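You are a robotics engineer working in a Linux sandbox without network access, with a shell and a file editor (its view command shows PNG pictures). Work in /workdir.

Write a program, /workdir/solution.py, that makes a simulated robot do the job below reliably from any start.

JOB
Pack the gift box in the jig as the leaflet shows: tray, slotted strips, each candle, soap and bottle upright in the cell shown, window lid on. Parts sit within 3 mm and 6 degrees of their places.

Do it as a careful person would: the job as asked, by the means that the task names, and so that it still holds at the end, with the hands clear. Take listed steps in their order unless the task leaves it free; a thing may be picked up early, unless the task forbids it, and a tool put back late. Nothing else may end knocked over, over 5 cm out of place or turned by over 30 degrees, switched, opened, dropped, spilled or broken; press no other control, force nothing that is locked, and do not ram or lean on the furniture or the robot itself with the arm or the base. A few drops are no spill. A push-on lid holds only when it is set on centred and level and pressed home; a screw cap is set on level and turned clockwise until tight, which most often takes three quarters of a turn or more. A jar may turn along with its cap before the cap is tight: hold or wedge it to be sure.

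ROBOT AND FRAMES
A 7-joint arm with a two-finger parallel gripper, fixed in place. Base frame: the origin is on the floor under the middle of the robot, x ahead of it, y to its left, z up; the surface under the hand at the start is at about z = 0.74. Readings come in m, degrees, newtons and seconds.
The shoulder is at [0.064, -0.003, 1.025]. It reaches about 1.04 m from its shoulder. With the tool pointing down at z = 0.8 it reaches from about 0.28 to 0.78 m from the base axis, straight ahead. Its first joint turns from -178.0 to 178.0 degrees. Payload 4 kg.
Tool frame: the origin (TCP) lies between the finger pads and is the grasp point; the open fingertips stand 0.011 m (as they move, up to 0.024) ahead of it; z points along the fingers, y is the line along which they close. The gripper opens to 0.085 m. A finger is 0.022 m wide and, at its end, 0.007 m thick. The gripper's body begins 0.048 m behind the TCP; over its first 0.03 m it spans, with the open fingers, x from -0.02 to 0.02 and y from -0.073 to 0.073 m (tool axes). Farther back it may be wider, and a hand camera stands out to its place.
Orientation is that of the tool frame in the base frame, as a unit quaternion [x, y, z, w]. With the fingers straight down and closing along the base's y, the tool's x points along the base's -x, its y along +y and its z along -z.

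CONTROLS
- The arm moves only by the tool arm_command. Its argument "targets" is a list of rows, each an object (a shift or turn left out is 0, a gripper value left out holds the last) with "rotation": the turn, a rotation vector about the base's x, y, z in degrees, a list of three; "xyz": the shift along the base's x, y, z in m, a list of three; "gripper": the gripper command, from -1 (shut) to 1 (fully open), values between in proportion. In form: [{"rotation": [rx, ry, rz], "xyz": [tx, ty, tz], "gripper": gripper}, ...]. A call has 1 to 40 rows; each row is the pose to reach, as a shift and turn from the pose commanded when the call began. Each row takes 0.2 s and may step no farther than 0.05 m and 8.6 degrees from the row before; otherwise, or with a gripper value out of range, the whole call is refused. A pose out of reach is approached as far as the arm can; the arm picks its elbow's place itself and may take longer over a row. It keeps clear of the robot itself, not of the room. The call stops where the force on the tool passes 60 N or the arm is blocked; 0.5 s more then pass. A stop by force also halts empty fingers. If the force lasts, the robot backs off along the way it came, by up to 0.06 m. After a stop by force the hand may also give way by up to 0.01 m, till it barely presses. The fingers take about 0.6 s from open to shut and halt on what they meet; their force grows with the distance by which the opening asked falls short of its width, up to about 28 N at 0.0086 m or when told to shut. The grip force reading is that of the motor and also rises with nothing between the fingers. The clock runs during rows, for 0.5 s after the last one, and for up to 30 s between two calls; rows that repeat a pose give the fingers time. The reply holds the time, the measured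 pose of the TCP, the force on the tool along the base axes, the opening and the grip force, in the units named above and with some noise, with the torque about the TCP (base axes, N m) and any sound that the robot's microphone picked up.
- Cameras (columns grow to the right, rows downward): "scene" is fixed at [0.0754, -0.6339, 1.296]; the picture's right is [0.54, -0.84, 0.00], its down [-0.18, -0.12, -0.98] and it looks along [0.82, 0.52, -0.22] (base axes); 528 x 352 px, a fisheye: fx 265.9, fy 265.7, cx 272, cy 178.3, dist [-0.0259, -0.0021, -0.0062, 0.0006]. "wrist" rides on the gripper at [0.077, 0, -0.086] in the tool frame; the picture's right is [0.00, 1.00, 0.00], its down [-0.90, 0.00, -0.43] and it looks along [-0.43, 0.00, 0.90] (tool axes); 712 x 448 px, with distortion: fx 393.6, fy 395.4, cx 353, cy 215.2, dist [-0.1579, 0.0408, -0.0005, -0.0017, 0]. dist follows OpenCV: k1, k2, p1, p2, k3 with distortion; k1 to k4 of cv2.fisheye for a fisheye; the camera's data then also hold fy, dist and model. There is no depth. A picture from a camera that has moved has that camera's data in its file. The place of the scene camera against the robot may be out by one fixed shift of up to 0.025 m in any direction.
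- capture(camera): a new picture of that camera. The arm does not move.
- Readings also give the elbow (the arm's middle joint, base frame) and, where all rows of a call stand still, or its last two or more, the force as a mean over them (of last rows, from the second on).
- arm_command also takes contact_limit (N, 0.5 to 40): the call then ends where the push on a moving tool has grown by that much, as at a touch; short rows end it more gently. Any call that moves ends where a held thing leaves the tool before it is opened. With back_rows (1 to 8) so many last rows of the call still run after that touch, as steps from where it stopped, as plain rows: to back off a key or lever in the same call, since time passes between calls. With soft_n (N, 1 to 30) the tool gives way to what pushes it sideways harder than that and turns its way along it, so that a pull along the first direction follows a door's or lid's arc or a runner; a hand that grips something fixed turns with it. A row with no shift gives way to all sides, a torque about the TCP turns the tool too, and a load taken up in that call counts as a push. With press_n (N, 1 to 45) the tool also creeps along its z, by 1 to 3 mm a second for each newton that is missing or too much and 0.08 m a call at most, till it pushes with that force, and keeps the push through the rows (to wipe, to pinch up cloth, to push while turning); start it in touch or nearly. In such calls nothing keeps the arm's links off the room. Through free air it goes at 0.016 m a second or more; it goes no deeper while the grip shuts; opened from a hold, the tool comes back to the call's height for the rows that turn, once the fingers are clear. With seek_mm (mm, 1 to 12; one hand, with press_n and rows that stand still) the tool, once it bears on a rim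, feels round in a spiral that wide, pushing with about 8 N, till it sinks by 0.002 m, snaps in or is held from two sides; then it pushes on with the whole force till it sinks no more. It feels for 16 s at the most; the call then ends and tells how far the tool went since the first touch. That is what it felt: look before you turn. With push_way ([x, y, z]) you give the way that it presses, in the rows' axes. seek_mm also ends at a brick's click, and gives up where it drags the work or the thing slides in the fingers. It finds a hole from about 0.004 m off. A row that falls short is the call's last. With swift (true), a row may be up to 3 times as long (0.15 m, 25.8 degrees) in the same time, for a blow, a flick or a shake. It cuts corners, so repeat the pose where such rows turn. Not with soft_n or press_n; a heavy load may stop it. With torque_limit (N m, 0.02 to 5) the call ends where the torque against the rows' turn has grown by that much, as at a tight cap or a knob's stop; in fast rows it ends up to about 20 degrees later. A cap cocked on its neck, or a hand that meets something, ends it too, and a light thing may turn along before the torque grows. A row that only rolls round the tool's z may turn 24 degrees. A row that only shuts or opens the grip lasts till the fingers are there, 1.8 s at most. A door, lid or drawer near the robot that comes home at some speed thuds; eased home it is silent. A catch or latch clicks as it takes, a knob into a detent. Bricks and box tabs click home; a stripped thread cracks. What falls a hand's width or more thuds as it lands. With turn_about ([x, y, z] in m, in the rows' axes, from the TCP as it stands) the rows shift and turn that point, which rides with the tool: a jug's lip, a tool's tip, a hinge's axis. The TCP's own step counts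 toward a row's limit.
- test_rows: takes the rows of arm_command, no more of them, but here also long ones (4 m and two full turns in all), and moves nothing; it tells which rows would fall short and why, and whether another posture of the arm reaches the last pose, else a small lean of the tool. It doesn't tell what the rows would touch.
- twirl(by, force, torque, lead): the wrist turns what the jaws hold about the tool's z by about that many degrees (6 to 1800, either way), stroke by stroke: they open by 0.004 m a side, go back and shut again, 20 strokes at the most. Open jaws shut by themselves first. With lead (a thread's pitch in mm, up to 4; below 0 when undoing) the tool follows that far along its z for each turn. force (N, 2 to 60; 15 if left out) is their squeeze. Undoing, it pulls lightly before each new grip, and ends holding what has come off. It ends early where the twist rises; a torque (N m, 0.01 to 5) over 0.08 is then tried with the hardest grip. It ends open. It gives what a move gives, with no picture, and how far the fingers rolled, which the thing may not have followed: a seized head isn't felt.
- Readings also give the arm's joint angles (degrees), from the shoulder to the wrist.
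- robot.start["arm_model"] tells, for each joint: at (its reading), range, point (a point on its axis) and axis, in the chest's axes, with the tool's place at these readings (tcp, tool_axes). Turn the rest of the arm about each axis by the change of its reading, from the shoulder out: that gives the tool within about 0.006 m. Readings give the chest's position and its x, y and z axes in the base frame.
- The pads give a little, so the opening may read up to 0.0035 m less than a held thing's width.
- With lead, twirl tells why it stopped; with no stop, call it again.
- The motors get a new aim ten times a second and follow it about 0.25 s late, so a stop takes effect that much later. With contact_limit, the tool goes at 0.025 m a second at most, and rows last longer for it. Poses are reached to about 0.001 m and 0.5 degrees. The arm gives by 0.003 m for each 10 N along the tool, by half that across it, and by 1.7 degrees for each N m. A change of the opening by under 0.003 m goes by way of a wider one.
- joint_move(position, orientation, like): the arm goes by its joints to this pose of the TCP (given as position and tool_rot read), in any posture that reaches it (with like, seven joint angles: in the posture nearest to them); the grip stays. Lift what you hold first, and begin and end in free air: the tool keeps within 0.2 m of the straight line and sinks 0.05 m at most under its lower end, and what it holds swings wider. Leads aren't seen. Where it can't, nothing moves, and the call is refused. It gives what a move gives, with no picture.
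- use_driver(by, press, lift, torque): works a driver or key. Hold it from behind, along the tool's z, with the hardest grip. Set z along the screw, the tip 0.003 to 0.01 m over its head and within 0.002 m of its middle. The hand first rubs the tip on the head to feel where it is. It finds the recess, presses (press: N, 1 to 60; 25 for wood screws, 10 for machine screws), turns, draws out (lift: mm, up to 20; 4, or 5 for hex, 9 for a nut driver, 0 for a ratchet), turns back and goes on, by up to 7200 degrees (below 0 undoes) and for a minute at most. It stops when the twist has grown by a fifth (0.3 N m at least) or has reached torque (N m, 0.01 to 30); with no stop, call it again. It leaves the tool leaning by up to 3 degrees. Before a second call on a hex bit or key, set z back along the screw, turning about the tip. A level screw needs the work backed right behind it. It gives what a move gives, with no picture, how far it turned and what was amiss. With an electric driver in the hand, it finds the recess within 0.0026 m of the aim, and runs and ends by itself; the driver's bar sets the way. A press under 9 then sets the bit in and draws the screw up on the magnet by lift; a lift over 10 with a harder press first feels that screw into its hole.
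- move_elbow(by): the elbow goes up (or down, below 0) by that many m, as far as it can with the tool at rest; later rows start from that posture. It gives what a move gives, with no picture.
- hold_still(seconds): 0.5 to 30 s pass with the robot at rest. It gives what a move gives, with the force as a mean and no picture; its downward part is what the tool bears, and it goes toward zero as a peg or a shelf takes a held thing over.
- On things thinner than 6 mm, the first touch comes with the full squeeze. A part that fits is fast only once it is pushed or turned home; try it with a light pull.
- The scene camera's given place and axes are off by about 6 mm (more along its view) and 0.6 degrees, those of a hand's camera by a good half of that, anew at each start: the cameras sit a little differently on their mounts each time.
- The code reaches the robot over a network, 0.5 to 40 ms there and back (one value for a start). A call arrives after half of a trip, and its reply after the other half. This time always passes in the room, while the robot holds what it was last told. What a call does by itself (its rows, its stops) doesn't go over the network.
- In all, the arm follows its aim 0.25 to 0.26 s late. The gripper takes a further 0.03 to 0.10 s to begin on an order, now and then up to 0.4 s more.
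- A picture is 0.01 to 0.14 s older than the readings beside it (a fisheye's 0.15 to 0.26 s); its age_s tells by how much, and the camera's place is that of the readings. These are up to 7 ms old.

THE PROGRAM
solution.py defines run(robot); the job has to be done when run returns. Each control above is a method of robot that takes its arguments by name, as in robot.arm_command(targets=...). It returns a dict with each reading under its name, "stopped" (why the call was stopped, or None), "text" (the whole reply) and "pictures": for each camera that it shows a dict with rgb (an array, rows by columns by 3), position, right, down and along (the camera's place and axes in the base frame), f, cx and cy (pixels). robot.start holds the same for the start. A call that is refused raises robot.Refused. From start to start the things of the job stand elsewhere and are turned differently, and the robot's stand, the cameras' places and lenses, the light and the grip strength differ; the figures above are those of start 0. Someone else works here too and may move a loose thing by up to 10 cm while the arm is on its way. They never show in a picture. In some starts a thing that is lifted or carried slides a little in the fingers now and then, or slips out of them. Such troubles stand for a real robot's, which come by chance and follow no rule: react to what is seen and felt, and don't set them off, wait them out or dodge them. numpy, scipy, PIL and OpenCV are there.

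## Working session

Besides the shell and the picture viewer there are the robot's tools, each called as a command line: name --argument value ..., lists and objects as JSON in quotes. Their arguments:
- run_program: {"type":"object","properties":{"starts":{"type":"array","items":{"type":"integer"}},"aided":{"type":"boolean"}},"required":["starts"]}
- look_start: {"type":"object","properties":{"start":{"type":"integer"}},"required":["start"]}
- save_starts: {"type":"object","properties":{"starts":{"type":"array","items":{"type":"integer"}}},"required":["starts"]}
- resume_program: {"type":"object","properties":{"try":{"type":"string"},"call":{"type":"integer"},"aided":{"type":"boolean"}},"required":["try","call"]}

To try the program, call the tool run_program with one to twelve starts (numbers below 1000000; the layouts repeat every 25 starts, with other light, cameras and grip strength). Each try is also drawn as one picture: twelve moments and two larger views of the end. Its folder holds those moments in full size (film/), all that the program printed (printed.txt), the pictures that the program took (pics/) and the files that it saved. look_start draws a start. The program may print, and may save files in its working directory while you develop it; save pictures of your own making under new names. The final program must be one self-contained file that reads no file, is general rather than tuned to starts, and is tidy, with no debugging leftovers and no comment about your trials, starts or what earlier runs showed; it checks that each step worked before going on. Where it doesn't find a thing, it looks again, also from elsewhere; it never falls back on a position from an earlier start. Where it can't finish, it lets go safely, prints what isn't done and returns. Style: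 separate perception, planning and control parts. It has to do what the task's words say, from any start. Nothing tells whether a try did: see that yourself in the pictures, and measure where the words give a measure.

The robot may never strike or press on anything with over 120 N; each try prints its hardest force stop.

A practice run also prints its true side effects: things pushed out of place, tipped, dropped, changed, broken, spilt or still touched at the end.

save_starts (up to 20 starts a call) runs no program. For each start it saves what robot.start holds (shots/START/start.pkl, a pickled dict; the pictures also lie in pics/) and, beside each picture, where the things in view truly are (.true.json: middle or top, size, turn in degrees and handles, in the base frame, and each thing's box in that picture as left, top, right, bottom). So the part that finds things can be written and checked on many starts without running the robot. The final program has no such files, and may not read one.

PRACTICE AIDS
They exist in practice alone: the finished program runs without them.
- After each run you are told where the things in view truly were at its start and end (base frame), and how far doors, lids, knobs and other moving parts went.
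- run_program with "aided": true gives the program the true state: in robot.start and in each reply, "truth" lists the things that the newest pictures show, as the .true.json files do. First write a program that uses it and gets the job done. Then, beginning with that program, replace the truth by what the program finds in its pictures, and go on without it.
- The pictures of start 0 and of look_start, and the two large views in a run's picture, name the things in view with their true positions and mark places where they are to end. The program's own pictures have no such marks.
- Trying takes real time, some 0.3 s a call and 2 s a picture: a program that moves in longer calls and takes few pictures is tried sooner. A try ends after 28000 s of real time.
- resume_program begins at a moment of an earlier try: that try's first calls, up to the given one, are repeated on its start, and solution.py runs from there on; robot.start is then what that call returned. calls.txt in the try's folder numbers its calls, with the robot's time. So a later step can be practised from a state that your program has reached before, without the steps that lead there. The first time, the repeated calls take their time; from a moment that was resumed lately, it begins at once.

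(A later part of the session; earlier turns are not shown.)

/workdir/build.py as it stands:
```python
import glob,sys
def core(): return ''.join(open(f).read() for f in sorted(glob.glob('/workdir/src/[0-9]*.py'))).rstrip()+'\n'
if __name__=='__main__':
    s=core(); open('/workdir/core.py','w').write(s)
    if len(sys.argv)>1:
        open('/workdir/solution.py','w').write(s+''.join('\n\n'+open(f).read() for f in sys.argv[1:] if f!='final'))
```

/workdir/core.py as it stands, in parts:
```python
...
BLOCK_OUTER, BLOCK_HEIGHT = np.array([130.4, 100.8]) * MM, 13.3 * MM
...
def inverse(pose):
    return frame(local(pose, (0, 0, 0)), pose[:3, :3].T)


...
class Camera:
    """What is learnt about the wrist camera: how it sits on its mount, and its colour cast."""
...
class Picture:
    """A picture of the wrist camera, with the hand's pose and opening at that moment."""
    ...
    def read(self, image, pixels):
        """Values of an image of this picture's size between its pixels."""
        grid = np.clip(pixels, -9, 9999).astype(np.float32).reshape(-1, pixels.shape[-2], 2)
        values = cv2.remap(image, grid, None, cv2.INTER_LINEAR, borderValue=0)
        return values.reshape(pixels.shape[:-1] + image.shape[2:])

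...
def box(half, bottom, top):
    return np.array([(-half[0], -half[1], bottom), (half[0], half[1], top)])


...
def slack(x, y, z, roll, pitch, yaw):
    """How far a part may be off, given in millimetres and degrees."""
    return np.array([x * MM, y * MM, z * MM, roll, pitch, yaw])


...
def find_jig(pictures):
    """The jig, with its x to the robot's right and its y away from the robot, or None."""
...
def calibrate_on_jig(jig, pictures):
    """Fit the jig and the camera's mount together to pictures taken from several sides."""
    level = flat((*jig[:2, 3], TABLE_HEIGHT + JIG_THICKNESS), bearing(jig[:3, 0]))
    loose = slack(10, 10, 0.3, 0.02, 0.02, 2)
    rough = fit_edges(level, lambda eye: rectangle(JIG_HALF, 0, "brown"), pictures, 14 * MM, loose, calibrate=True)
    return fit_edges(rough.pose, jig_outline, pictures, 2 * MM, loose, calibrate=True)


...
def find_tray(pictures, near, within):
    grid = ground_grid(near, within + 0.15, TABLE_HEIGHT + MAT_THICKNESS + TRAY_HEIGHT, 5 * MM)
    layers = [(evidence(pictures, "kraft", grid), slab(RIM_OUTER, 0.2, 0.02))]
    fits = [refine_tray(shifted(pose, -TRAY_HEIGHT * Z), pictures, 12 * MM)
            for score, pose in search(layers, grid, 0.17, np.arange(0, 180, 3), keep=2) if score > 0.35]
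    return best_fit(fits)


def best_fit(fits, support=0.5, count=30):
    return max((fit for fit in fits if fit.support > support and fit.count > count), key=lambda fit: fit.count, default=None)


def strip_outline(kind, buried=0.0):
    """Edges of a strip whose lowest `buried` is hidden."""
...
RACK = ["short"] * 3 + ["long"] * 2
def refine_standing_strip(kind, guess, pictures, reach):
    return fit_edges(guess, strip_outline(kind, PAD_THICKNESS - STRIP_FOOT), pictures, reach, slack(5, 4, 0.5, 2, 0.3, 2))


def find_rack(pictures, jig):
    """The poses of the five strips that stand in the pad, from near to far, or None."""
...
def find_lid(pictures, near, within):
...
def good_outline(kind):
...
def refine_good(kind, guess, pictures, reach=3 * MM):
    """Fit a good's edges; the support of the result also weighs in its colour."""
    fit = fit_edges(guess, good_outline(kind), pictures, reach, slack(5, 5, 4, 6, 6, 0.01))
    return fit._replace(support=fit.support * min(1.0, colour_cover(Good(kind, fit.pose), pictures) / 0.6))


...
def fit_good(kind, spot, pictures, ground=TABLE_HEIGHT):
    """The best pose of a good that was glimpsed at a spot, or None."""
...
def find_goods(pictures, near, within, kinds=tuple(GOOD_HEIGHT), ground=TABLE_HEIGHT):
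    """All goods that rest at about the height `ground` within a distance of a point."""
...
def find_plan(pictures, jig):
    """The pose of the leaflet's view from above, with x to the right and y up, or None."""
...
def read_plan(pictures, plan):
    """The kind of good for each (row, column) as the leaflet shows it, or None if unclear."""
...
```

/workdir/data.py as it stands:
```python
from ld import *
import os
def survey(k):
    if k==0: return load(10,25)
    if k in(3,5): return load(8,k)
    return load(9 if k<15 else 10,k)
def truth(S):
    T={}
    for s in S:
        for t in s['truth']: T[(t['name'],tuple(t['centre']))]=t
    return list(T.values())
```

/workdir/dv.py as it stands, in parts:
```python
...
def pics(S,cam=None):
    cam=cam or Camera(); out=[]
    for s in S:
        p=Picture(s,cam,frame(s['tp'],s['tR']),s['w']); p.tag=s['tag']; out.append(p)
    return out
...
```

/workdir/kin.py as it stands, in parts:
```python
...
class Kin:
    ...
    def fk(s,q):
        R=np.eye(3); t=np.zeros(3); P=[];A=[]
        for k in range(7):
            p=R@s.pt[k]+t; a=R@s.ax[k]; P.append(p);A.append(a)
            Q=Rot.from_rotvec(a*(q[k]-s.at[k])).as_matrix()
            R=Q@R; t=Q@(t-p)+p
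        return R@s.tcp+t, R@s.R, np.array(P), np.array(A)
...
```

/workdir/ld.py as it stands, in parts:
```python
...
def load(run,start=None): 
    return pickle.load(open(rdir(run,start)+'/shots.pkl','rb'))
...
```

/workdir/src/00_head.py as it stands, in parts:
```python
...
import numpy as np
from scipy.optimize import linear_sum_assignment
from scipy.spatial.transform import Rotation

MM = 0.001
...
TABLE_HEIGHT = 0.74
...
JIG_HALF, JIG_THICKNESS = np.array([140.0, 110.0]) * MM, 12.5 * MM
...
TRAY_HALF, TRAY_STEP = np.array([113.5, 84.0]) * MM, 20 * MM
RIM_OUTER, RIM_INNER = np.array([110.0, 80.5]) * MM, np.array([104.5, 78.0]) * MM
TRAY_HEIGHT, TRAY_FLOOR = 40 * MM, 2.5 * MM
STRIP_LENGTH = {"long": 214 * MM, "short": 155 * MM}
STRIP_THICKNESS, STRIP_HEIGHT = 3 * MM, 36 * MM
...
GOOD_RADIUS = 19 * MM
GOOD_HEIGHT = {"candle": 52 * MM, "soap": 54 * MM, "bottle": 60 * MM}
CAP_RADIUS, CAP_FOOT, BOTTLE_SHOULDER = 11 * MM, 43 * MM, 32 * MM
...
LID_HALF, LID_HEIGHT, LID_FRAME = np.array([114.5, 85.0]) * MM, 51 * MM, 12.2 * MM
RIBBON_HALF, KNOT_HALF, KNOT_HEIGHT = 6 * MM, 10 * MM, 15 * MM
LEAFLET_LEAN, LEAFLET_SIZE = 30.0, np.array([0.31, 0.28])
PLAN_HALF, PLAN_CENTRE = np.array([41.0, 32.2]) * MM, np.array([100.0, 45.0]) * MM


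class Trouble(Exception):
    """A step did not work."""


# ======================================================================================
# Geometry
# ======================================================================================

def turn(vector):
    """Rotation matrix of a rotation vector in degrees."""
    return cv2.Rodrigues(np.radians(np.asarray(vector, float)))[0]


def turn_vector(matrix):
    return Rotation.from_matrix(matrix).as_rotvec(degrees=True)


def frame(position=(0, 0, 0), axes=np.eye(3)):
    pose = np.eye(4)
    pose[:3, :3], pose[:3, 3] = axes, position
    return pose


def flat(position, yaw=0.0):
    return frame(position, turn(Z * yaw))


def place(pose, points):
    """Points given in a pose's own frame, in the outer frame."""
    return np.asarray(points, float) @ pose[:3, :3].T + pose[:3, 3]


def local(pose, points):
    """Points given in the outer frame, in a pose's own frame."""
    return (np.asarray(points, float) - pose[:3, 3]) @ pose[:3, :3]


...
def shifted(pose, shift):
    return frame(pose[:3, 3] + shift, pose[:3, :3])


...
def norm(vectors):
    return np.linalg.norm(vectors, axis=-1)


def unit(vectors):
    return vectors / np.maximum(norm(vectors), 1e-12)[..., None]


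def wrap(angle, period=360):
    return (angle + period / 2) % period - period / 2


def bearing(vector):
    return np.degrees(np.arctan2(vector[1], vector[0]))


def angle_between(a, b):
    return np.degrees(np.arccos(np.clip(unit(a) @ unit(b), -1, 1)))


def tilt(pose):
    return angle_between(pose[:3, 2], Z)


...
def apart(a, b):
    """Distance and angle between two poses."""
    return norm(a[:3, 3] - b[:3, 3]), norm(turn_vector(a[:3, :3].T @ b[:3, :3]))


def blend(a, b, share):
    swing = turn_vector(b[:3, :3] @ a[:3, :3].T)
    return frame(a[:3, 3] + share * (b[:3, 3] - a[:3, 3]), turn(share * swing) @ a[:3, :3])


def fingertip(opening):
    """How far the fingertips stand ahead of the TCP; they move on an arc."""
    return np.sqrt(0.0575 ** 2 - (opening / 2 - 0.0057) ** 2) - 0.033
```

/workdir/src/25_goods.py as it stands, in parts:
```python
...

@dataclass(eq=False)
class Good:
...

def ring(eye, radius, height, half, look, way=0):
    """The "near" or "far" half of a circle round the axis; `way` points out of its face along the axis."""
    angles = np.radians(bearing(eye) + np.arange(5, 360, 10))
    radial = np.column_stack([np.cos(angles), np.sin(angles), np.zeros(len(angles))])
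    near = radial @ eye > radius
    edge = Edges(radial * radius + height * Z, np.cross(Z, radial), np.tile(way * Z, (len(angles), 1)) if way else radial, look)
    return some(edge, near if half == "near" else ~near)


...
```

View /workdir/v/a.png

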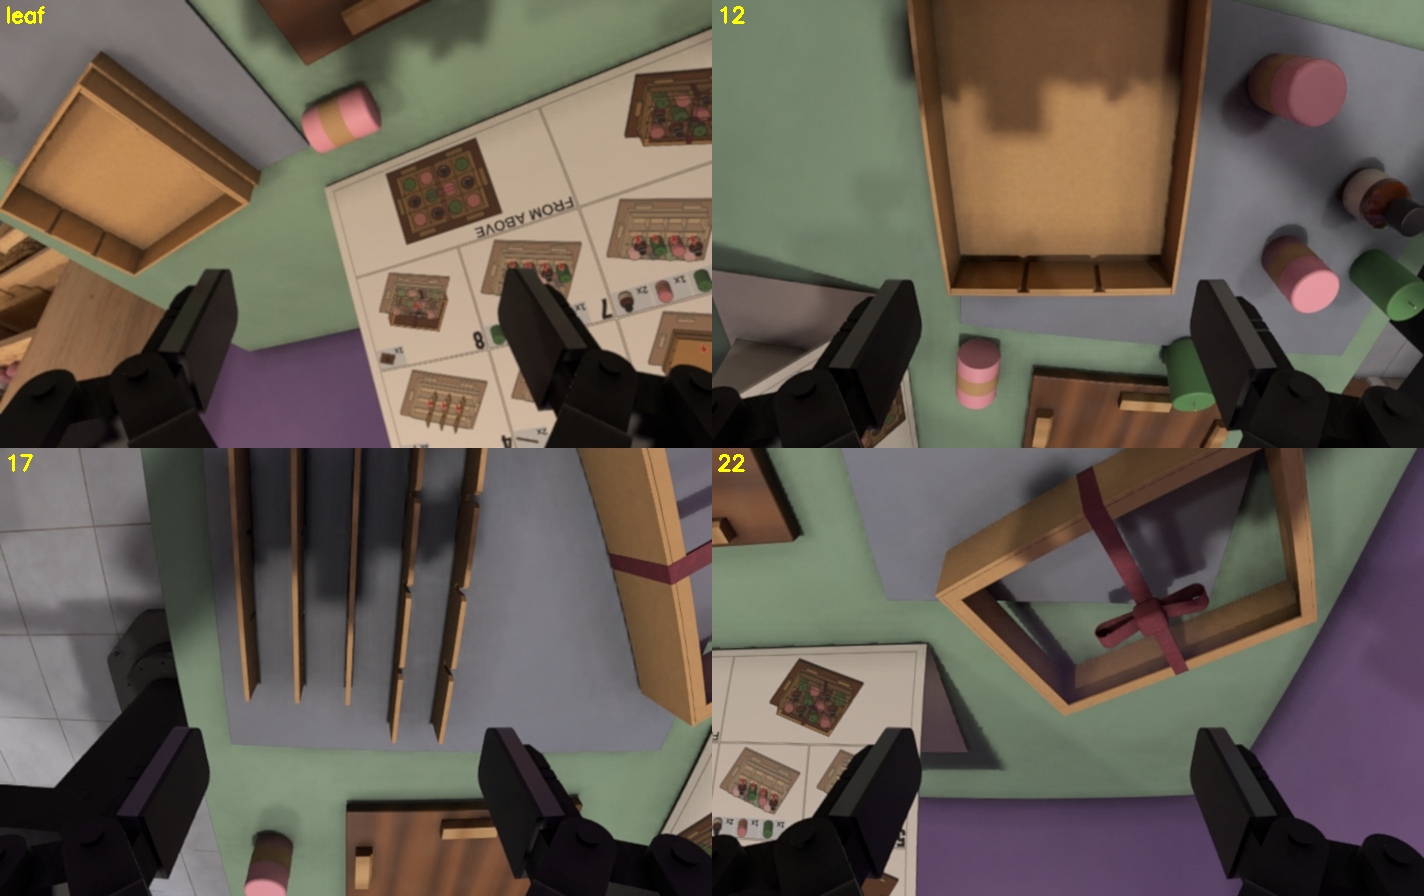

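```bash
cd /workdir && python3 - <<'EOF'
import re
h=open('src/00_head.py').read()
h=h.replace("from scipy.optimize import linear_sum_assignment\n","")
h=h.replace('''LEAFLET_LEAN, LEAFLET_SIZE = 30.0, np.array([0.31, 0.28])
PLAN_HALF, PLAN_CENTRE = np.array([41.0, 32.2]) * MM, np.array([100.0, 45.0]) * MM
''','''BOW_HALF, BOW_HEIGHT = np.array([42.0, 10.0]) * MM, 19 * MM
HEIGHT = {"tray": TRAY_HEIGHT, "long": STRIP_HEIGHT, "short": STRIP_HEIGHT, "lid": LID_HEIGHT, **GOOD_HEIGHT}
LEAFLET_LEAN, LEAFLET_SIZE = 30.0, np.array([0.41, 0.31])
PLAN_HALF, PLAN_CENTRE = np.array([41.0, 32.2]) * MM, np.array([310.0, 45.0]) * MM
''')
h=h.replace('''    """A step did not work."""

''','''    """A step did not work."""


@dataclass(eq=False)
class Part:
    kind: str
    pose: np.ndarray

    @property
    def middle(self):
        return place(self.pose, Z * HEIGHT[self.kind] / 2)

    @property
    def top(self):
        return place(self.pose, Z * HEIGHT[self.kind])

''')
open('src/00_head.py','w').write(h)
g=open('src/25_goods.py').read()
a=g.index('@dataclass(eq=False)'); b=g.index('def ring(')
g=g[:a]+g[b:]
g=g.replace('Good(','Part(')
open('src/25_goods.py','w').write(g)
EOF
cat > src/30_planning.py <<'EOF'
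# ======================================================================================
# Planning: what the arm reaches, and the room that the hand and the things take up
# ======================================================================================

SHOULDER = np.array([0.06, 0.0, 1.025])
UPPER_ARM, FOREARM, WRIST_TO_TCP = 0.4208, 0.3143, 0.3095
LENS, SIGHT = np.array([0.077, 0.0, -0.086]), unit(np.array([-0.25, 0.0, 0.99]))
WIDE_OPEN, FINGER_HALF = 0.085, 11 * MM
HOVER, CRUISE_HEIGHT = 0.075, TABLE_HEIGHT + 0.085

# A box, or the cylinder within it, given by two corners in the frame `pose`.
Solid = namedtuple("Solid", "pose corners round", defaults=[False])


def hand_axes(heading, pitch=0.0):
    """Fingers down and camera toward `heading`; a pitch below 0 leans the fingertips that way too."""
    return turn(Z * heading) @ turn(Y * pitch) @ turn(X * 180)


def raised(pose, height):
    return shifted(pose, Z * height)


def posture(tool):
    """The joint angles for a pose of the tool with the elbow up, and the distance from shoulder to wrist."""
    wrist = place(tool, -WRIST_TO_TCP * Z) - SHOULDER
    span = norm(wrist)
    elbow = np.arccos(np.clip((span ** 2 - UPPER_ARM ** 2 - FOREARM ** 2) / (2 * UPPER_ARM * FOREARM), -1, 1))
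    lift = angle_between(wrist, Z) - bearing((UPPER_ARM + FOREARM * np.cos(elbow), FOREARM * np.sin(elbow)))
    hand = (turn(Z * bearing(wrist)) @ turn(Y * (lift + np.degrees(elbow)))).T @ tool[:3, :3]
    joints = bearing(wrist), lift, 0.0, np.degrees(elbow), -bearing(hand[:, 2]), angle_between(hand[:, 2], Z), -bearing(hand[2])
    return np.array(joints) * (1, 1, 1, 1, 1, 1, -1), span


def reachable(tool, strict=True):
    """Plans are strict, so that there is room left for corrections."""
    joints, span = posture(tool)
    spare = 1.0 if strict else 0.0
    return (0.27 + 0.02 * spare < span < 0.728 - 0.012 * spare and abs(joints[4]) < 110 - 20 * spare
            and 12 + 8 * spare < joints[5] < 114 - 5 * spare and abs(joints[6]) < 170 - 12 * spare)


def walls(inner, outer, height):
    ends = [np.array([(inner[0], -outer[1], 0), (outer[0], outer[1], height)]),
            np.array([(-outer[0], inner[1], 0), (outer[0], outer[1], height)])]
    return ends + [corners * (-1, -1, 1) for corners in ends]


BODY = {
    "tray": walls(RIM_INNER, TRAY_HALF, TRAY_HEIGHT) + [box(TRAY_HALF, 0, TRAY_FLOOR)],
    "lid": [box(LID_HALF, 0, LID_HEIGHT), box(BOW_HALF, LID_HEIGHT, LID_HEIGHT + BOW_HEIGHT)],
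    "bottle": [box([GOOD_RADIUS] * 2, 0, CAP_FOOT - 4 * MM), box([CAP_RADIUS] * 2, 0, HEIGHT["bottle"])],
    **{kind: [box([GOOD_RADIUS] * 2, 0, HEIGHT[kind])] for kind in ("candle", "soap")},
    **{kind: [box((length / 2, STRIP_THICKNESS / 2), 0, STRIP_HEIGHT)] for kind, length in STRIP_LENGTH.items()},
}


def solids(part):
    return [Solid(part.pose, corners, part.kind in GOOD_HEIGHT) for corners in BODY[part.kind]]


def furniture(jig, plan):
    """The bench, the jig, the leaflet and the wall at the bench's left end."""
    fixed = [Solid(frame(), box((2, 2), 0, TABLE_HEIGHT))]
    if jig is not None:
        fixed += [Solid(jig, box(JIG_HALF, -JIG_THICKNESS, 0)), Solid(jig, np.array([(-1.5, -1, -1), (-0.58, 1, 1)]))]
    if plan is not None:
        fixed.append(Solid(plan, np.array([(*-PLAN_CENTRE, -0.1), (*(LEAFLET_SIZE - PLAN_CENTRE), 0.005)])))
    return fixed


def distances(solid, points):
    half = np.abs(solid.corners[1] - solid.corners[0]) / 2
    own = np.abs(local(solid.pose, points) - solid.corners.mean(axis=0))
    over = np.stack([norm(own[..., :2]), own[..., 2]], axis=-1) - half[1:] if solid.round else own - half
    return norm(np.maximum(over, 0)) + np.minimum(over.max(axis=-1), 0)


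def skin(corners, spacing):
    """Points all over the faces of a box."""
    ticks = [np.linspace(a, b, int(abs(b - a) / spacing) + 2) for a, b in corners.T]
    points = np.array(list(product(*ticks)))
    return points[np.any((points == corners[0]) | (points == corners[1]), axis=1)]


def part_skin(kind):
    points = np.concatenate([skin(corners, 0.015) for corners in BODY[kind]])
    if kind in GOOD_HEIGHT:
        points[:, :2] *= GOOD_RADIUS / np.maximum(norm(points[:, :2]), GOOD_RADIUS)[:, None]
    return points


def hand_skin(opening):
    face, tip = opening / 2, fingertip(opening)
    finger = np.concatenate([
        skin(np.array([(-FINGER_HALF, face, tip - 0.011), (FINGER_HALF, face + 0.007, tip)]), 0.007),
        skin(np.array([(-FINGER_HALF, face, tip - 0.040), (FINGER_HALF, face + 0.014, tip - 0.011)]), 0.008),
        skin(np.array([(-0.019, face, -0.078), (0.019, face + 0.031, tip - 0.040)]), 0.014)])
    body = [skin(np.array(corners), 0.025) for corners in (
        [(-0.020, -0.045, -0.078), (0.020, 0.045, -0.048)],
        [(-0.072, -0.045, -0.125), (0.107, 0.045, -0.072)],
        [(-0.048, -0.048, -0.350), (0.082, 0.048, -0.125)])]
    return np.concatenate([finger, finger * (1, -1, 1)] + body)


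def clearance(points, obstacles, enough):
    """The least distance from points to obstacles, or `enough` if it is more."""
    low, high = points.min(axis=0), points.max(axis=0)
    least = enough
    for solid in obstacles:
        if distances(solid, (low + high) / 2) < norm(high - low) / 2 + least:
            least = min(least, distances(solid, points).min())
    return least


# ======================================================================================
# Planning: paths and viewpoints
# ======================================================================================

ROW_SHIFT, ROW_TURN = 0.045, 7.8


def eased(rows):
    """Shares of the way for a move that takes so many rows at full speed, with a soft start and end."""
    count = int(rows) + 1
    while True:
        speeds = np.minimum(1, np.minimum(np.arange(count) + 1, count - np.arange(count)) / 2.5)
        if speeds.sum() >= rows:
            return np.cumsum(speeds) / speeds.sum()
        count += 1


def straight(start, goal):
    shift, swing = apart(start, goal)
    return [blend(start, goal, share) for share in eased(max(shift / ROW_SHIFT, swing / ROW_TURN))]


def polar(tool):
    """Bearing and distance from the arm's first axis, height, heading against the bearing, pitch and roll."""
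    offset = tool[:3, 3] - SHOULDER
    heading, pitch, roll = Rotation.from_matrix(tool[:3, :3] @ turn(X * 180)).as_euler("ZYX", degrees=True)
    return np.array([bearing(offset), norm(offset[:2]), tool[2, 3], wrap(heading - bearing(offset)), pitch, roll])


def from_polar(values):
    azimuth, radius, height, spin, pitch, roll = values
    position = SHOULDER * (1, 1, 0) + turn(Z * azimuth) @ (radius, 0, height)
    return frame(position, hand_axes(azimuth + spin, pitch) @ turn(X * roll))


def arc(start, goal):
    """A path round the arm's first axis, on which the wrist never winds past its stop."""
    first, change = polar(start), polar(goal) - polar(start)
    probes = [from_polar(first + share * change) for share in np.linspace(0, 1, 9)]
    rows = 8 * np.max([np.divide(apart(a, b), (ROW_SHIFT, ROW_TURN)) for a, b in zip(probes, probes[1:])])
    return [from_polar(first + share * change) for share in eased(rows)]


def route(start, goal, points, obstacles):
    """A path up, over and down for a hand whose surface, with its load, is `points`."""
    def aloft(tool, height):
        return raised(tool, max(0.0, height - place(tool, points)[:, 2].min()))

    def drawn_in(tool, radius):
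        values = polar(tool)
        return from_polar([values[0], min(values[1], radius), *values[2:]])

    for radius, extra in sorted(product((9, 0.62, 0.55, 0.48), (0, 0.02, 0.05, 0.12)), key=lambda way: way[1] - min(way[0], 0.7)):
        first, last = aloft(start, CRUISE_HEIGHT + extra), aloft(goal, CRUISE_HEIGHT + extra)
        stops = [first, drawn_in(first, radius), drawn_in(last, radius), last]
        over = [pose for a, b in zip(stops, stops[1:]) if not np.allclose(a, b, atol=1e-4) for pose in arc(a, b)]
        room = min(0.008, *(0.8 * clearance(place(end, points), obstacles, 1.0) for end in (first, last)))
        if room > 0.003 and all(reachable(pose, strict=False) for pose in over) and \
                all(clearance(place(pose, points), obstacles, room) >= room for pose in over):
            up, down = (straight(a, b) if abs(a[2, 3] - b[2, 3]) > 0.1 * MM else [] for a, b in ((start, first), (last, goal)))
            return up + over + down
    raise Trouble("there is no free path")


def viewpoint(target, distance, obstacles, spin=0.0, pitch=-20.0, lean=0.0):
    """A pose from which the camera sees `target`; `lean` tips its gaze away from the robot."""
    azimuth, points = bearing(target - SHOULDER), hand_skin(WIDE_OPEN)
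    for extra in sorted(range(-40, 41, 5), key=abs):
        axes = turn(Z * azimuth) @ turn(Y * -(lean + extra)) @ hand_axes(spin, pitch)
        tool = frame(target - axes @ (LENS + SIGHT * distance), axes)
        if reachable(tool) and clearance(place(tool, points), obstacles, 0.02) >= 0.02:
            return tool
    raise Trouble("there is no place to look from")


# ======================================================================================
# Planning: grasps
# ======================================================================================

# The tool's pose in the part's frame, the width between the pads when they hold it,
# the openings for taking it and for letting it go, and how much this grip is disliked.
Grip = namedtuple("Grip", "tool width approach release cost")
STRIP_OVERHANG = 68 * MM


def pinch(point, heading, pitch, depth, width):
    """The tool aimed at a point on top of a part, with the lowest corner of its fingers `depth` below it."""
    axes, angle = hand_axes(heading, pitch), np.radians(pitch)
    ahead = (depth - FINGER_HALF * abs(np.sin(angle))) / np.cos(angle)
    return frame(point + axes[:, 2] * (ahead - fingertip(width)), axes)


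def grips(kind):
    top = Z * HEIGHT[kind]
    if kind == "tray":
        side, end = (RIM_INNER + TRAY_HALF)[::-1] / 2
        width = TRAY_HALF - RIM_INNER
        spots = [((0.032, s * side, 0), 0, width[1], 0.0) for s in (-1, 1)] + [((s * end, 0.0, 0), 90, width[0], 1.5) for s in (-1, 1)]
        return [Grip(pinch(top + spot, heading, pitch, 25 * MM, w), w, 0.028, 0.022, cost + abs(pitch) / 20)
                for spot, heading, w, cost in spots for pitch in range(-30, 31, 10)]
    if kind in STRIP_LENGTH:
        spot = top + X * (STRIP_LENGTH[kind] / 2 - STRIP_OVERHANG)
        return [Grip(pinch(spot, 0, pitch, 21 * MM, STRIP_THICKNESS), STRIP_THICKNESS, 0.018, 0.014, abs(pitch) / 10)
                for pitch in range(-30, 21, 5)]
    if kind == "lid":
        return [Grip(pinch(top + KNOT_HEIGHT * Z, 0, pitch, KNOT_HEIGHT - 2 * MM, 2 * KNOT_HALF), 2 * KNOT_HALF, 0.045, 0.04, abs(pitch) / 15)
                for pitch in range(-40, 31, 10)]
    width = 2 * (CAP_RADIUS if kind == "bottle" else GOOD_RADIUS)
    depth = min(15 * MM, HEIGHT[kind] + TRAY_FLOOR - TRAY_HEIGHT - 2 * MM)
    return [Grip(pinch(top, 0, pitch, depth, width), width, width + 0.018, width + 0.008, abs(pitch + 3) / 15)
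            for pitch in (0, -10, 10, -20, 20, -30, 30, -45, 45)]


def likenesses(part):
    """The poses in which a part looks the same as it does now."""
    poses = [part.pose @ flat((0, 0, 0), yaw) for yaw in range(0, 360, 15 if part.kind in GOOD_HEIGHT else 180)]
    if part.kind == "soap" and tilt(part.pose) > 50:
        poses += [pose @ frame(Z * HEIGHT["soap"], turn(X * 180)) for pose in poses]
    return poses


def easiest(part, tool_in_part, opening, obstacles, near, strict=True):
    """Of a part's likenesses, the one for which the hand is best placed: (cost, pose), or (inf, None)."""
    points, options = hand_skin(opening), []
    for pose in likenesses(part):
        tool = pose @ tool_in_part
        if tool[2, 2] < -0.5 and reachable(tool, strict) and reachable(raised(tool, HOVER), strict):
            spin = polar(tool)[3]
            options.append((abs(spin - polar(near)[3]) / 200 + (spin / 150) ** 4, pose))
    best = np.inf, None
    for cost, pose in sorted(options, key=lambda option: option[0]):
        if cost < best[0]:
            hand = place(pose @ tool_in_part, points)
            room = clearance(hand, obstacles, 6 * MM)
            if room > 0.3 * MM and cost + (6 - room / MM) ** 2 / 8 < best[0]:
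                best = cost + (6 - room / MM) ** 2 / 8, pose
    return best


def choose_grip(part, goal, obstacles, near):
    """The grip that suits a part both where it is and at its goal, and the likeness that it refers to."""
    best = np.inf, None, None
    for grip in sorted(grips(part.kind), key=lambda grip: grip.cost):
        if grip.cost < best[0]:
            taking, pose = easiest(part, grip.tool, grip.approach, obstacles, near)
            if grip.cost + taking < best[0]:
                leaving, _ = easiest(Part(part.kind, goal), grip.tool, grip.release, obstacles, pose @ grip.tool)
                best = min(best, (grip.cost + taking + leaving, grip, pose), key=lambda option: option[0])
    return best[1:]


EOF
cat > src/40_control.py <<'EOF'
# ======================================================================================
# Control
# ======================================================================================

class Hand:
    """Moves the arm and the gripper, and keeps the latest readings."""

    def __init__(self, robot):
        self.robot, self.camera = robot, Camera()
        self._read(robot.start)
        self.aim = self.pose

    def _read(self, reply):
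        self.pose = frame(reply["position"], Rotation.from_quat(reply["tool_rot"]).as_matrix())
        self.opening, self.force = reply["gripper_width"], np.array(reply["wrist_force"])
        self.joints, self.stopped = np.array(reply["joint angles"]), reply["stopped"]

    def _call(self, control, **arguments):
        try:
            reply = getattr(self.robot, control)(**arguments)
        except self.robot.Refused as refusal:
            raise Trouble(f"the robot refused: {refusal}") from refusal
        self._read(reply)
        return reply

    def look(self):
        reply = self._call("capture", camera="wrist")
        return Picture(reply["pictures"]["wrist"], self.camera, self.pose, self.opening)

    def follow(self, path, opening=None, **options):
        """Pass through poses, one row each. Returns whether the robot got to the end."""
        while path:
            rows = []
            for pose in path[:40]:
                swing = turn_vector(pose[:3, :3] @ self.aim[:3, :3].T)
                if norm(swing) > 165:
                    break
                rows.append({"xyz": (pose[:3, 3] - self.aim[:3, 3]).tolist(), "rotation": swing.tolist()})
                if opening is not None:
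                    rows[-1]["gripper"] = float(np.clip(2 * opening / WIDE_OPEN - 1, -1, 1))
            self._call("arm_command", targets=rows, **options)
            self.aim, path = path[len(rows) - 1], path[len(rows):]
            if self.stopped or apart(self.pose, self.aim)[0] > 8 * MM:
                self.aim = self.pose
                return False
        return True

    def move(self, path, opening=None):
        if not self.follow(path, opening):
            raise Trouble(f"a move ended early ({self.stopped})")

    def go(self, goal, opening=None):
        self.move(straight(self.aim, goal), opening)

    def settle(self, goal):
        """Go to a pose in free air, and take out what the arm's position is then off by."""
        self.go(goal)
        for _ in range(2):
            shift, swing = apart(self.pose, goal)
            if shift < 0.4 * MM and swing < 0.15:
                break
            self.aim = self.pose
            self.go(goal)

    def feel(self, goal, force, step=3 * MM):
        """Move slowly toward a pose until something pushes back. Returns the distance that was left."""
        shift, swing = apart(self.aim, goal)
        count = int(np.ceil(max(shift / step, swing / 1.5, 1)))
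        self.follow([blend(self.aim, goal, (k + 1) / count) for k in range(count)], contact_limit=force)
        return apart(self.pose, goal)[0]

    def grip(self, opening):
        self.follow([self.aim], opening)

    def swing_to(self, tool):
        """Go to a pose by the joints, with the elbow up."""
        self._call("joint_move", position=tool[:3, 3].tolist(), like=posture(tool)[0].tolist(),
                   orientation=Rotation.from_matrix(tool[:3, :3]).as_quat().tolist())
        self.aim = self.pose


EOF
cat > t1.py <<'EOF'
from dv import *
import kin,pickle
K=kin.Kin(pickle.load(open('shots/0/start.pkl','rb')))
rng=np.random.default_rng(0)
for i in range(6):
    T=from_polar([rng.uniform(-40,80),rng.uniform(.45,.7),.85,rng.uniform(-150,150),rng.uniform(-25,25),rng.uniform(-20,20)])
    q,s=posture(T); p,R,_,_=K.fk(np.radians(q)); print(q.round(1),round(s,3),np.round(apart(T,frame(p,R)),4),polar(T).round(1),reachable(T))
print(len(hand_skin(.04)),[len(part_skin(k)) for k in BODY])
EOF
python3 t1.py
```

```text
[  49.7   49.1    0.    74.7   23.7   73.  -158.7] 0.588 [0.0014 0.0127] [  36.4    0.5    0.8 -137.7  -24.2   12.5] False
[67.6 65.5  0.  34.5 -3.7 97.2 70.5] 0.703 [0.0013 0.0142] [69.5  0.6  0.8 68.8  2.2 17.4] True
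[ 47.2  44.6   0.   83.4 -16.5  72.3 127.7] 0.553 [0.0013 0.0136] [ 57.9   0.5   0.8 107.2 -23.3   9.2] True
[-18.5  50.9   0.   64.8   1.2  53.9  11.1] 0.623 [0.0013 0.014 ] [-18.9   0.7   0.8  12.4 -10.   -3.1] True
[-34.9  40.6   0.   86.2   2.9  61.5  47.6] 0.542 [0.0013 0.0132] [-36.6   0.5   0.8  51.2   7.4   4.6] True
[ 10.7  62.4   0.   39.7  11.   75.  136.5] 0.692 [0.0013 0.0141] [  6.    0.7   0.8 144.3   9.3   6. ] True
738 [922, 668, 106, 68, 68, 128, 96]
```

```bash
cd /workdir && python3 - <<'EOF'
s=open('src/30_planning.py').read()
s=s.replace('''    joints = bearing(wrist), lift, 0.0, np.degrees(elbow), -bearing(hand[:, 2]), angle_between(hand[:, 2], Z), -bearing(hand[2])
    return np.array(joints) * (1, 1, 1, 1, 1, 1, -1), span
''','''    wrist_joints = -bearing(hand[:, 2]), angle_between(hand[:, 2], Z), bearing(hand[2])
    return np.array([bearing(wrist), lift, 0.0, np.degrees(elbow), *wrist_joints]), span
''')
open('src/30_planning.py','w').write(s)
EOF
cat > src/27_parts.py <<'EOF'
# ======================================================================================
# Perception: keeping track of a part
# ======================================================================================

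def outline_of(kind):
    if kind in STRIP_LENGTH:
        return strip_outline(kind)
    return good_outline(kind) if kind in GOOD_HEIGHT else {"tray": tray_outline, "lid": lid_outline}[kind]


def refit(part, pictures):
    """The pose of a part that rests near where it was last seen, or None if it is not there."""
    if part.kind in GOOD_HEIGHT:
        fit = best_fit([refine_good(part.kind, part.pose, pictures)], support=0.7, count=25)
        fit = fit or fit_good(part.kind, part.middle, pictures, part.pose[2, 3] - GOOD_RADIUS * np.sin(np.radians(tilt(part.pose))))
    elif part.kind in STRIP_LENGTH:
        fit = best_fit([refine_standing_strip(part.kind, part.pose, pictures, 4 * MM)])
    else:
        fit = best_fit([(refine_tray if part.kind == "tray" else refine_lid)(part.pose, pictures, 5 * MM)], support=0.45)
    return None if fit is None else fit.pose


def refit_held(part, picture):
    """The pose of a part between the pads, where it can only slide and swivel, or None."""
    across = np.abs(part.pose[:3, :3].T @ picture.tool[:3, 1]) > 0.7
    room = slack(*np.where(across, 0.7, 5), *np.where(across, 5, 1.5))
    if part.kind in GOOD_HEIGHT:
        room[5] = 0.01
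    fits = [fit_edges(part.pose, outline_of(part.kind), [picture], reach, room) for reach in (2 * MM, 6 * MM)]
    fit = best_fit(fits, support=0.4, count=15)
    return None if fit is None else fit.pose


EOF
cat > src/50_job.py <<'EOF'
# ======================================================================================
# The job
# ======================================================================================

ATTEMPTS = 5


class Job:
    """Keeps what is known about the bench, and packs the box step by step."""

    def __init__(self, robot):
        self.hand = Hand(robot)
        self.jig = self.plan = self.layout = self.tray = self.lid = None
        self.strips, self.goods = [], []
        self.held = self.in_hand = self.grip = None

    # ---- getting about

    def obstacles(self, but=None):
        parts = [part for part in [self.tray, self.lid] + self.strips + self.goods if part not in (None, but, self.held)]
        return furniture(self.jig, self.plan) + [solid for part in parts for solid in solids(part)]

    def travel(self, goal, opening=None, but=None):
        points = hand_skin(max(opening or 0, self.hand.opening))
        if self.held:
            points = np.concatenate([points, place(self.in_hand, part_skin(self.held.kind))])
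        self.hand.move(route(self.hand.aim, goal, points, self.obstacles(but)), opening)

    def view(self, target, distance, **way):
        self.travel(viewpoint(target, distance, self.obstacles(), **way), WIDE_OPEN)
        return self.hand.look()

    def view_bench(self, x, y, distance, **way):
        return self.view(place(self.jig, (x, y, 0)), distance, **way)

    # ---- looking round

    def survey(self):
        self.locate_jig()
        self.read_leaflet()
        self.locate_rack_and_lid()
        self.locate_tray_and_goods()

    def locate_jig(self):
        for azimuth in (30, 0, 60, 15, 45):
            self.hand.swing_to(from_polar((azimuth, 0.58, 1.15, 0, -25, 0)))
            pictures = [self.hand.look()]
            self.jig = find_jig(pictures)
            if self.jig is None:
                continue
            pictures += [self.view_bench(0, 0, 0.36, spin=spin, pitch=pitch) for spin, pitch in ((80, 12), (0, -25), (-80, 12))]
            fit = calibrate_on_jig(self.jig, pictures)
            if fit.support > 0.5:
                self.jig = fit.pose
                return
        raise Trouble("the jig was not found")

    def read_leaflet(self):
        for x, distance, spin in ((0.11, 0.29, -80), (0.06, 0.30, -50), (0.16, 0.27, -100), (0.1, 0.36, 0)):
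            pictures = [self.view(place(self.jig, (x, 0.23, 0.025)), distance, spin=spin, pitch=-15, lean=30)]
            self.plan = find_plan(pictures, self.jig)
            self.layout = self.plan is not None and read_plan(pictures, self.plan)
            if self.layout:
                return
        raise Trouble("the leaflet could not be read")

    def locate_rack_and_lid(self):
        for shift in (0.0, 0.05, -0.05):
            pictures = [self.view_bench(-0.33, y + shift, distance) for y, distance in ((0.17, 0.45), (-0.06, 0.33))]
            rack, lid = find_rack(pictures, self.jig), find_lid(pictures, place(self.jig, (-0.33, 0.15, 0)), 0.25)
            if rack and lid:
                self.strips, self.lid = [Part(kind, pose) for kind, pose in zip(RACK, rack)], Part("lid", lid.pose)
                return
        raise Trouble("the strips or the lid were not found")

    def locate_tray_and_goods(self):
        pictures = []
        for shift in (0.0, 0.06, -0.06):
            for x, y in ((0.04, -0.07), (0.14, 0.12), (0.38, 0.10), (0.36, -0.07)):
                pictures.append(self.view_bench(x + shift, y - shift / 2, 0.44))
            tray = find_tray(pictures, place(self.jig, (0.3, 0.1, 0)), 0.3)
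            self.goods = find_goods(pictures, place(self.jig, (0.18, -0.02, 0)), 0.45)
            if tray and len(self.goods) >= len(self.layout):
                break
        if not tray:
            raise Trouble("the tray was not found")
        self.tray = Part("tray", tray.pose)

    def spot(self, part):
        """Look for a part from where the hand is. Returns whether it is still about where it was."""
        pose = refit(part, [self.hand.look()])
        if pose is None:
            self.seek(part)
            return False
        before = Part(part.kind, part.pose)
        part.pose = min(likenesses(Part(part.kind, pose)), key=lambda like: apart(like, before.pose)[1])
        shift, swing = apart(part.pose, before.pose)
        return shift < 12 * MM and swing < 15

    def seek(self, part):
        raise Trouble(f"the {part.kind} was not found")

    # ---- taking and letting go

    def pick(self, part, goal):
        for _ in range(ATTEMPTS):
            grip, pose = choose_grip(part, goal, self.obstacles(but=part), self.hand.aim)
            if grip is None:
                raise Trouble(f"there is no way to grasp the {part.kind}")
            part.pose = pose
            self.travel(raised(pose @ grip.tool, HOVER), grip.approach)
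            if self.spot(part):
                break
        else:
            raise Trouble(f"the {part.kind} could not be approached")
        tool = part.pose @ grip.tool
        self.hand.settle(raised(tool, part.top[2] - tool[2, 3] + 0.035 + (BOW_HEIGHT if part.kind == "lid" else 0)))
        if self.hand.feel(tool, 4.0, step=5 * MM) > 4 * MM:
            raise Trouble(f"the fingers met something on their way to the {part.kind}")
        self.hand.grip(0.0)
        self.held, self.in_hand, self.grip = part, inverse(grip.tool), grip
        if not -5 * MM < self.hand.opening - grip.width < 3 * MM:
            raise Trouble(f"the fingers missed the {part.kind}")

    def inspect(self):
        """See how the held part sits between the fingers."""
        self.held.pose = self.hand.pose @ self.in_hand
        pose = refit_held(self.held, self.hand.look())
        if pose is None:
            raise Trouble(f"the {self.held.kind} is not in the hand")
        self.held.pose, self.in_hand = pose, inverse(self.hand.pose) @ pose

    def carrying(self, pose):
        """The pose of the tool that brings the held part to a pose."""
        return pose @ inverse(self.in_hand)

    def carry(self, goal):
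        """Bring the held part over its goal. Returns the likeness of the goal that it is to take."""
        _, goal = easiest(Part(self.held.kind, goal), inverse(self.in_hand), self.grip.release, self.obstacles(), self.hand.aim, strict=False)
        if goal is None:
            raise Trouble(f"the hand cannot bring the {self.held.kind} to its place")
        self.travel(self.carrying(raised(goal, HOVER)))
        self.inspect()
        return goal

    def release(self):
        self.hand.grip(self.grip.release)
        self.held.pose, self.held = self.hand.pose @ self.in_hand, None
        self.hand.go(raised(self.hand.aim, HOVER))

    # ---- the steps

    def pack_tray(self):
        self.pick(self.tray, self.jig)
        goal = self.carry(self.jig)
        self.hand.settle(self.carrying(raised(goal, BLOCK_HEIGHT + 6 * MM)))
        self.hand.feel(self.carrying(raised(goal, -3 * MM)), 5.0)
        self.release()
        self.tray.pose = refit(self.tray, [self.view_bench(0, 0, 0.3, spin=polar(self.hand.aim)[3])])


def run(robot):
    job = Job(robot)
    job.survey()
    job.pack_tray()
EOF
cat > dev.py <<'EOF'
import pickle as _pk, time as _tm, traceback as _tb, sys as _sys
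np.set_printoptions(precision=4, suppress=True, linewidth=200)
_LOG, _SHOTS, _T0 = [], [], _tm.time()
def ps(T): return 'None' if T is None else f'{(T[:3,3]*1000).round(1)} yaw {bearing(T[:3,0]):.2f} lean {turn_vector(T[:3,:3]@turn(Z*-bearing(T[:3,0])))[:2].round(2)}'
def log(*a):
    _LOG.append(' '.join(map(str, a)))
    with open('log.txt', 'a') as f: f.write(_LOG[-1] + '\n')
def _stack():
    return '>'.join(f.name for f in _tb.extract_stack() if f.name in _NAMES)
_call0, _N = Hand._call, [0]
def _call(self, control, **k):
    r = _call0(self, control, **k); _N[0] += 1
    if control == 'capture':
        c = dict(r['pictures']['wrist']); c.update(tag=_stack(), tp=self.pose[:3,3].copy(), tR=self.pose[:3,:3].copy(), w=self.opening, truth=r.get('truth'), call=_N[0], mount=self.camera.mount.copy())
        _SHOTS.append(c); log(f'#{_N[0]} t{r["time"]:.0f} PIC {len(_SHOTS)-1} {_stack()}')
    else:
        e = ''
        if control == 'arm_command':
            row = k['targets'][-1]; want = frame(self.aim[:3,3] + row['xyz'], turn(row['rotation']) @ self.aim[:3,:3])
            e = f'n{len(k["targets"])} e{((self.pose-want)[:3,3]*1000).round(1)} {apart(self.pose,want)[1]:.2f}'
        log(f'#{_N[0]} t{r["time"]:.0f} {_stack()} {e} p{(self.pose[:3,3]*1000).round(1)} F{self.force} w{self.opening*1000:.1f} q3 {self.joints[2]:.0f} ez {r["elbow"][2]:.2f}', ('STOP ' + str(self.stopped)) if self.stopped else '', [l for l in r['text'].split('\n') if 'sound' in l or 'hear' in l] or '')
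    return r
Hand._call = _call
_NAMES = {n for c in (Job, Hand) for n in vars(c)} - {'_call', 'follow', 'move', 'look', 'view_bench', 'survey', 'view', 'go'}
_fit0 = fit_edges
_FITS = []
def fit_edges(guess, outline, pictures, reach, slack, calibrate=False):
    f = _fit0(guess, outline, pictures, reach, slack, calibrate); _FITS.append(f); return f
def _wrap(name):
    f0 = globals()[name]
    def f(part, *a, **k):
        n = len(_FITS); r = f0(part, *a, **k)
        d = '' if r is None else f'moved {(local(part.pose, r[:3,3])*1000).round(1)} {turn_vector(part.pose[:3,:3].T@r[:3,:3]).round(1)}'
        _SHOTS[-1].setdefault('fits', []).append((part.kind, part.pose.copy(), r))
        log('   ', name, part.kind, ps(r), d, [(round(x.support, 2), x.count) for x in _FITS[n:]]); return r
    globals()[name] = f
for _n in ('refit', 'refit_held'): _wrap(_n)
_init0, _JOB = Job.__init__, []
def _init(self, robot): _init0(self, robot); _JOB.append(self)
Job.__init__ = _init
_tinit = Trouble.__init__
def _trouble(self, *a): _tinit(self, *a); log('TROUBLE', *a, _stack())
Trouble.__init__ = _trouble
def _state():
    j = _JOB[0]
    pk = lambda p: None if p is None else (p.kind, p.pose)
    return dict(jig=j.jig, plan=j.plan, layout=j.layout, tray=pk(j.tray), lid=pk(j.lid), strips=[pk(p) for p in j.strips], goods=[pk(p) for p in j.goods], mount=j.hand.camera.mount, cast=j.hand.camera.cast)
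def checkpoint(name):
    _pk.dump(dict(_state(), call=_N[0]), open(f'state_{name}.pkl', 'wb')); log('CHECKPOINT', name, _N[0], 'real', round(_tm.time() - _T0))
def restore(job, s):
    un = lambda p: None if p is None else Part(p[0], np.array(p[1]))
    job.jig, job.plan, job.layout = np.array(s['jig']), np.array(s['plan']), s['layout']
    job.tray, job.lid, job.strips, job.goods = un(s['tray']), un(s['lid']), [un(p) for p in s['strips']], [un(p) for p in s['goods']]
    job.hand.camera.mount, job.hand.camera.cast = np.array(s['mount']), np.array(s['cast'])
def _mark(name):
    f0 = getattr(Job, name)
    def f(self, *a, **k):
        r = f0(self, *a, **k); checkpoint(f'{name}{_N[0]}'); return r
    setattr(Job, name, f)
for _n in vars(Job).copy():
    if _n == 'survey' or _n.startswith('pack_'): _mark(_n)
_main = run
def run(robot):
    try: _main(robot)
    except Exception: log(_tb.format_exc()); print(_tb.format_exc()[-600:])
    finally:
        _pk.dump(_SHOTS, open('shots.pkl', 'wb'))
        if _JOB: checkpoint('end')
EOF
python3 build.py dev.py && python3 -c "import solution"
```

```text
(no output)
```

run_program --starts '[1,2]' --aided true

```text
start 1: the program ran to its end; ended at 8 s after 2 calls; force stops 0; side effects: none; picture: runs/011_start1/film.png
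truly, at the start (base frame, m): kraft tray middle [0.678, -0.136, 0.766], turned -90.0 degrees; long strip middle [0.5, 0.484, 0.762], turned -88.0 degrees; long strip middle [0.533, 0.485, 0.762], turned -88.0 degrees; short strip middle [0.401, 0.481, 0.762], turned -88.0 degrees; short strip middle [0.434, 0.482, 0.762], turned -88.0 degrees; short strip middle [0.467, 0.483, 0.762], turned -88.0 degrees; green candle middle [0.429, 0.179, 0.766], turned 19.0 degrees; oil bottle middle [0.555, -0.155, 0.776], turned 165.0 degrees; pink soap middle [0.545, -0.224, 0.773], turned -89.0 degrees; green candle middle [0.484, -0.162, 0.772], turned 107.0 degrees; oil bottle middle [0.421, -0.319, 0.77], turned -131.0 degrees; pink soap middle [0.425, 0.098, 0.767], turned 98.0 degrees; green candle middle [0.373, -0.169, 0.769], turned -96.0 degrees; oil bottle middle [0.615, -0.293, 0.773], turned -20.0 degrees; pink soap middle [0.347, 0.138, 0.767], turned -63.0 degrees; green candle middle [0.494, -0.33, 0.766], turned 88.0 degrees
truly, at the end (base frame, m): kraft tray middle [0.678, -0.136, 0.766], turned -90.0 degrees; long strip middle [0.5, 0.484, 0.762], turned -88.0 degrees; long strip middle [0.533, 0.485, 0.762], turned -88.0 degrees; short strip middle [0.401, 0.481, 0.762], turned -88.0 degrees; short strip middle [0.434, 0.482, 0.762], turned -88.0 degrees; short strip middle [0.467, 0.483, 0.762], turned -88.0 degrees; green candle middle [0.429, 0.179, 0.766], turned 19.0 degrees; oil bottle middle [0.555, -0.155, 0.776], turned 165.0 degrees; pink soap middle [0.545, -0.224, 0.773], turned -89.0 degrees; green candle middle [0.484, -0.162, 0.772], turned 107.0 degrees; oil bottle middle [0.421, -0.319, 0.77], turned -131.0 degrees; pink soap middle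 [0.425, 0.098, 0.767], turned 98.0 degrees; green candle middle [0.373, -0.169, 0.769], turned -96.0 degrees; oil bottle middle [0.615, -0.293, 0.773], turned -20.0 degrees; pink soap middle [0.347, 0.138, 0.767], turned -63.0 degrees; green candle middle [0.494, -0.33, 0.766], turned 88.0 degrees
()
    ~~~~~~~~~~~~~~~^^
  File "solution.py", line 1301, in locate_jig
    pictures = [self.hand.look()]
                ~~~~~~~~~~~~~~^^
  File "solution.py", line 1200, in look
    reply = self._call("capture", camera="wrist")
  File "solution.py", line 1433, in _call
    r = _call0(self, control, **k); _N[0] += 1
  File "solution.py", line 1196, in _call
    self._read(reply)
    ~~~~~~~~~~^^^^^^^
  File "solution.py", line 1187, in _read
    self.pose = frame(reply["position"], Rotation.from_quat(reply["tool_rot"]).as_matrix())
                      ~~~~~^^^^^^^^^^^^
KeyError: 'position'

start 2: the program ran to its end; ended at 7 s after 2 calls; force stops 0; side effects: none; picture: runs/011_start2/film.png
truly, at the start (base frame, m): kraft tray middle [0.768, -0.137, 0.766], turned -90.0 degrees; long strip middle [0.602, 0.525, 0.762], turned -93.0 degrees; long strip middle [0.635, 0.523, 0.762], turned -93.0 degrees; short strip middle [0.503, 0.529, 0.762], turned -93.0 degrees; short strip middle [0.536, 0.528, 0.762], turned -93.0 degrees; short strip middle [0.569, 0.526, 0.762], turned -93.0 degrees; green candle middle [0.566, -0.154, 0.772], turned 89.0 degrees; oil bottle middle [0.57, -0.102, 0.776], turned -90.0 degrees; pink soap middle [0.493, 0.074, 0.767], turned 123.0 degrees; green candle middle [0.488, -0.273, 0.772], turned -90.0 degrees; oil bottle middle [0.513, 0.168, 0.77], turned -19.0 degrees; pink soap middle [0.749, -0.324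, 0.767], turned 64.0 degrees; green candle middle [0.533, -0.334, 0.766], turned 85.0 degrees; oil bottle middle [0.608, -0.327, 0.77], turned -155.0 degrees; pink soap middle [0.504, 0.013, 0.771], turned -56.0 degrees; green candle middle [0.502, -0.166, 0.772], turned -117.0 degrees
truly, at the end (base frame, m): kraft tray middle [0.768, -0.137, 0.766], turned -90.0 degrees; long strip middle [0.602, 0.525, 0.762], turned -93.0 degrees; long strip middle [0.635, 0.523, 0.762], turned -93.0 degrees; short strip middle [0.503, 0.529, 0.762], turned -93.0 degrees; short strip middle [0.536, 0.528, 0.762], turned -93.0 degrees; short strip middle [0.569, 0.526, 0.762], turned -93.0 degrees; green candle middle [0.566, -0.154, 0.772], turned 89.0 degrees; oil bottle middle [0.57, -0.102, 0.776], turned -90.0 degrees; pink soap middle [0.493, 0.074, 0.767], turned 123.0 degrees; green candle middle [0.488, -0.273, 0.772], turned -90.0 degrees; oil bottle middle [0.513, 0.168, 0.77], turned -19.0 degrees; pink soap middle [0.749, -0.324, 0.767], turned 64.0 degrees; green candle middle [0.533, -0.334, 0.766], turned 85.0 degrees; oil bottle middle [0.608, -0.327, 0.77], turned -155.0 degrees; pink soap middle [0.504, 0.013, 0.771], turned -56.0 degrees; green candle middle [0.502, -0.166, 0.772], turned -117.0 degrees
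()
    ~~~~~~~~~~~~~~~^^
  File "solution.py", line 1301, in locate_jig
    pictures = [self.hand.look()]
                ~~~~~~~~~~~~~~^^
  File "solution.py", line 1200, in look
    reply = self._call("capture", camera="wrist")
  File "solution.py", line 1433, in _call
    r = _call0(self, control, **k); _N[0] += 1
  File "solution.py", line 1196, in _call
    self._read(reply)
    ~~~~~~~~~~^^^^^^^
  File "solution.py", line 1187, in _read
    self.pose = frame(reply["position"], Rotation.from_quat(reply["tool_rot"]).as_matrix())
                      ~~~~~^^^^^^^^^^^^
KeyError: 'position'
```

```bash
cd /workdir && cat > t1.py <<'EOF'
from dv import *
P=pics(survey(4))
for p in P:
    T=inverse(p.tool)@p.nominal; print((T[:3,3]*1000).round(2),turn_vector(T[:3,:3]).round(2))
print({k:v for k,v in survey(4)[3].items() if k not in('rgb','truth')})
EOF
python3 t1.py; cat runs/011_start1/calls.txt | cut -c1-400
```

```text
[ 76.3   -0.15 -86.06] [-20.   -19.95  88.29]
[ 76.23  -0.29 -86.1 ] [-19.93 -19.97  88.33]
[ 76.39  -0.46 -86.05] [-19.99 -19.94  88.28]
[ 76.87  -0.07 -85.97] [-19.91 -19.92  88.29]
[ 77.45  -0.24 -85.71] [-20.   -19.99  88.36]
[ 76.29  -0.19 -85.42] [-20.08 -19.97  88.31]
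[ 76.48   0.27 -85.79] [-19.97 -20.01  88.37]
[ 76.32  -0.33 -85.82] [-19.94 -20.06  88.23]
[ 76.24  -0.05 -85.72] [-19.94 -19.89  88.35]
[ 76.45   0.02 -85.31] [-20.02 -20.01  88.33]
[ 76.2    0.26 -85.61] [-19.96 -19.94  88.34]
{'position': array([0.3329, 0.4867, 1.1277]), 'right': array([0.7055, 0.7087, 0.0016]), 'down': array([ 0.6644, -0.6622,  0.3464]), 'along': array([ 0.2466, -0.2434, -0.9381]), 'f': 393.6, 'cx': 353.0, 'cy': 215.2, 'fy': 395.4, 'dist': array([-0.1579,  0.0408, -0.0005, -0.0017,  0.    ]), 'model': 'radial', 'age_s': 0.031, 'tag': 'jig', 'q': array([ 28.7,  40. , -47.4,  62.5,  23.5,  85.9,  65.8]), 'tp': array([0.3818, 0.4382, 1.0352]), 'tR': array([[-0.7047,  0.7067, -0.0619],
       [ 0.7038,  0.7075,  0.0646],
       [ 0.0895,  0.0019, -0.996 ]]), 'w': 0.0855}
1 7.5 s joint_move
2 7.5 s capture
```

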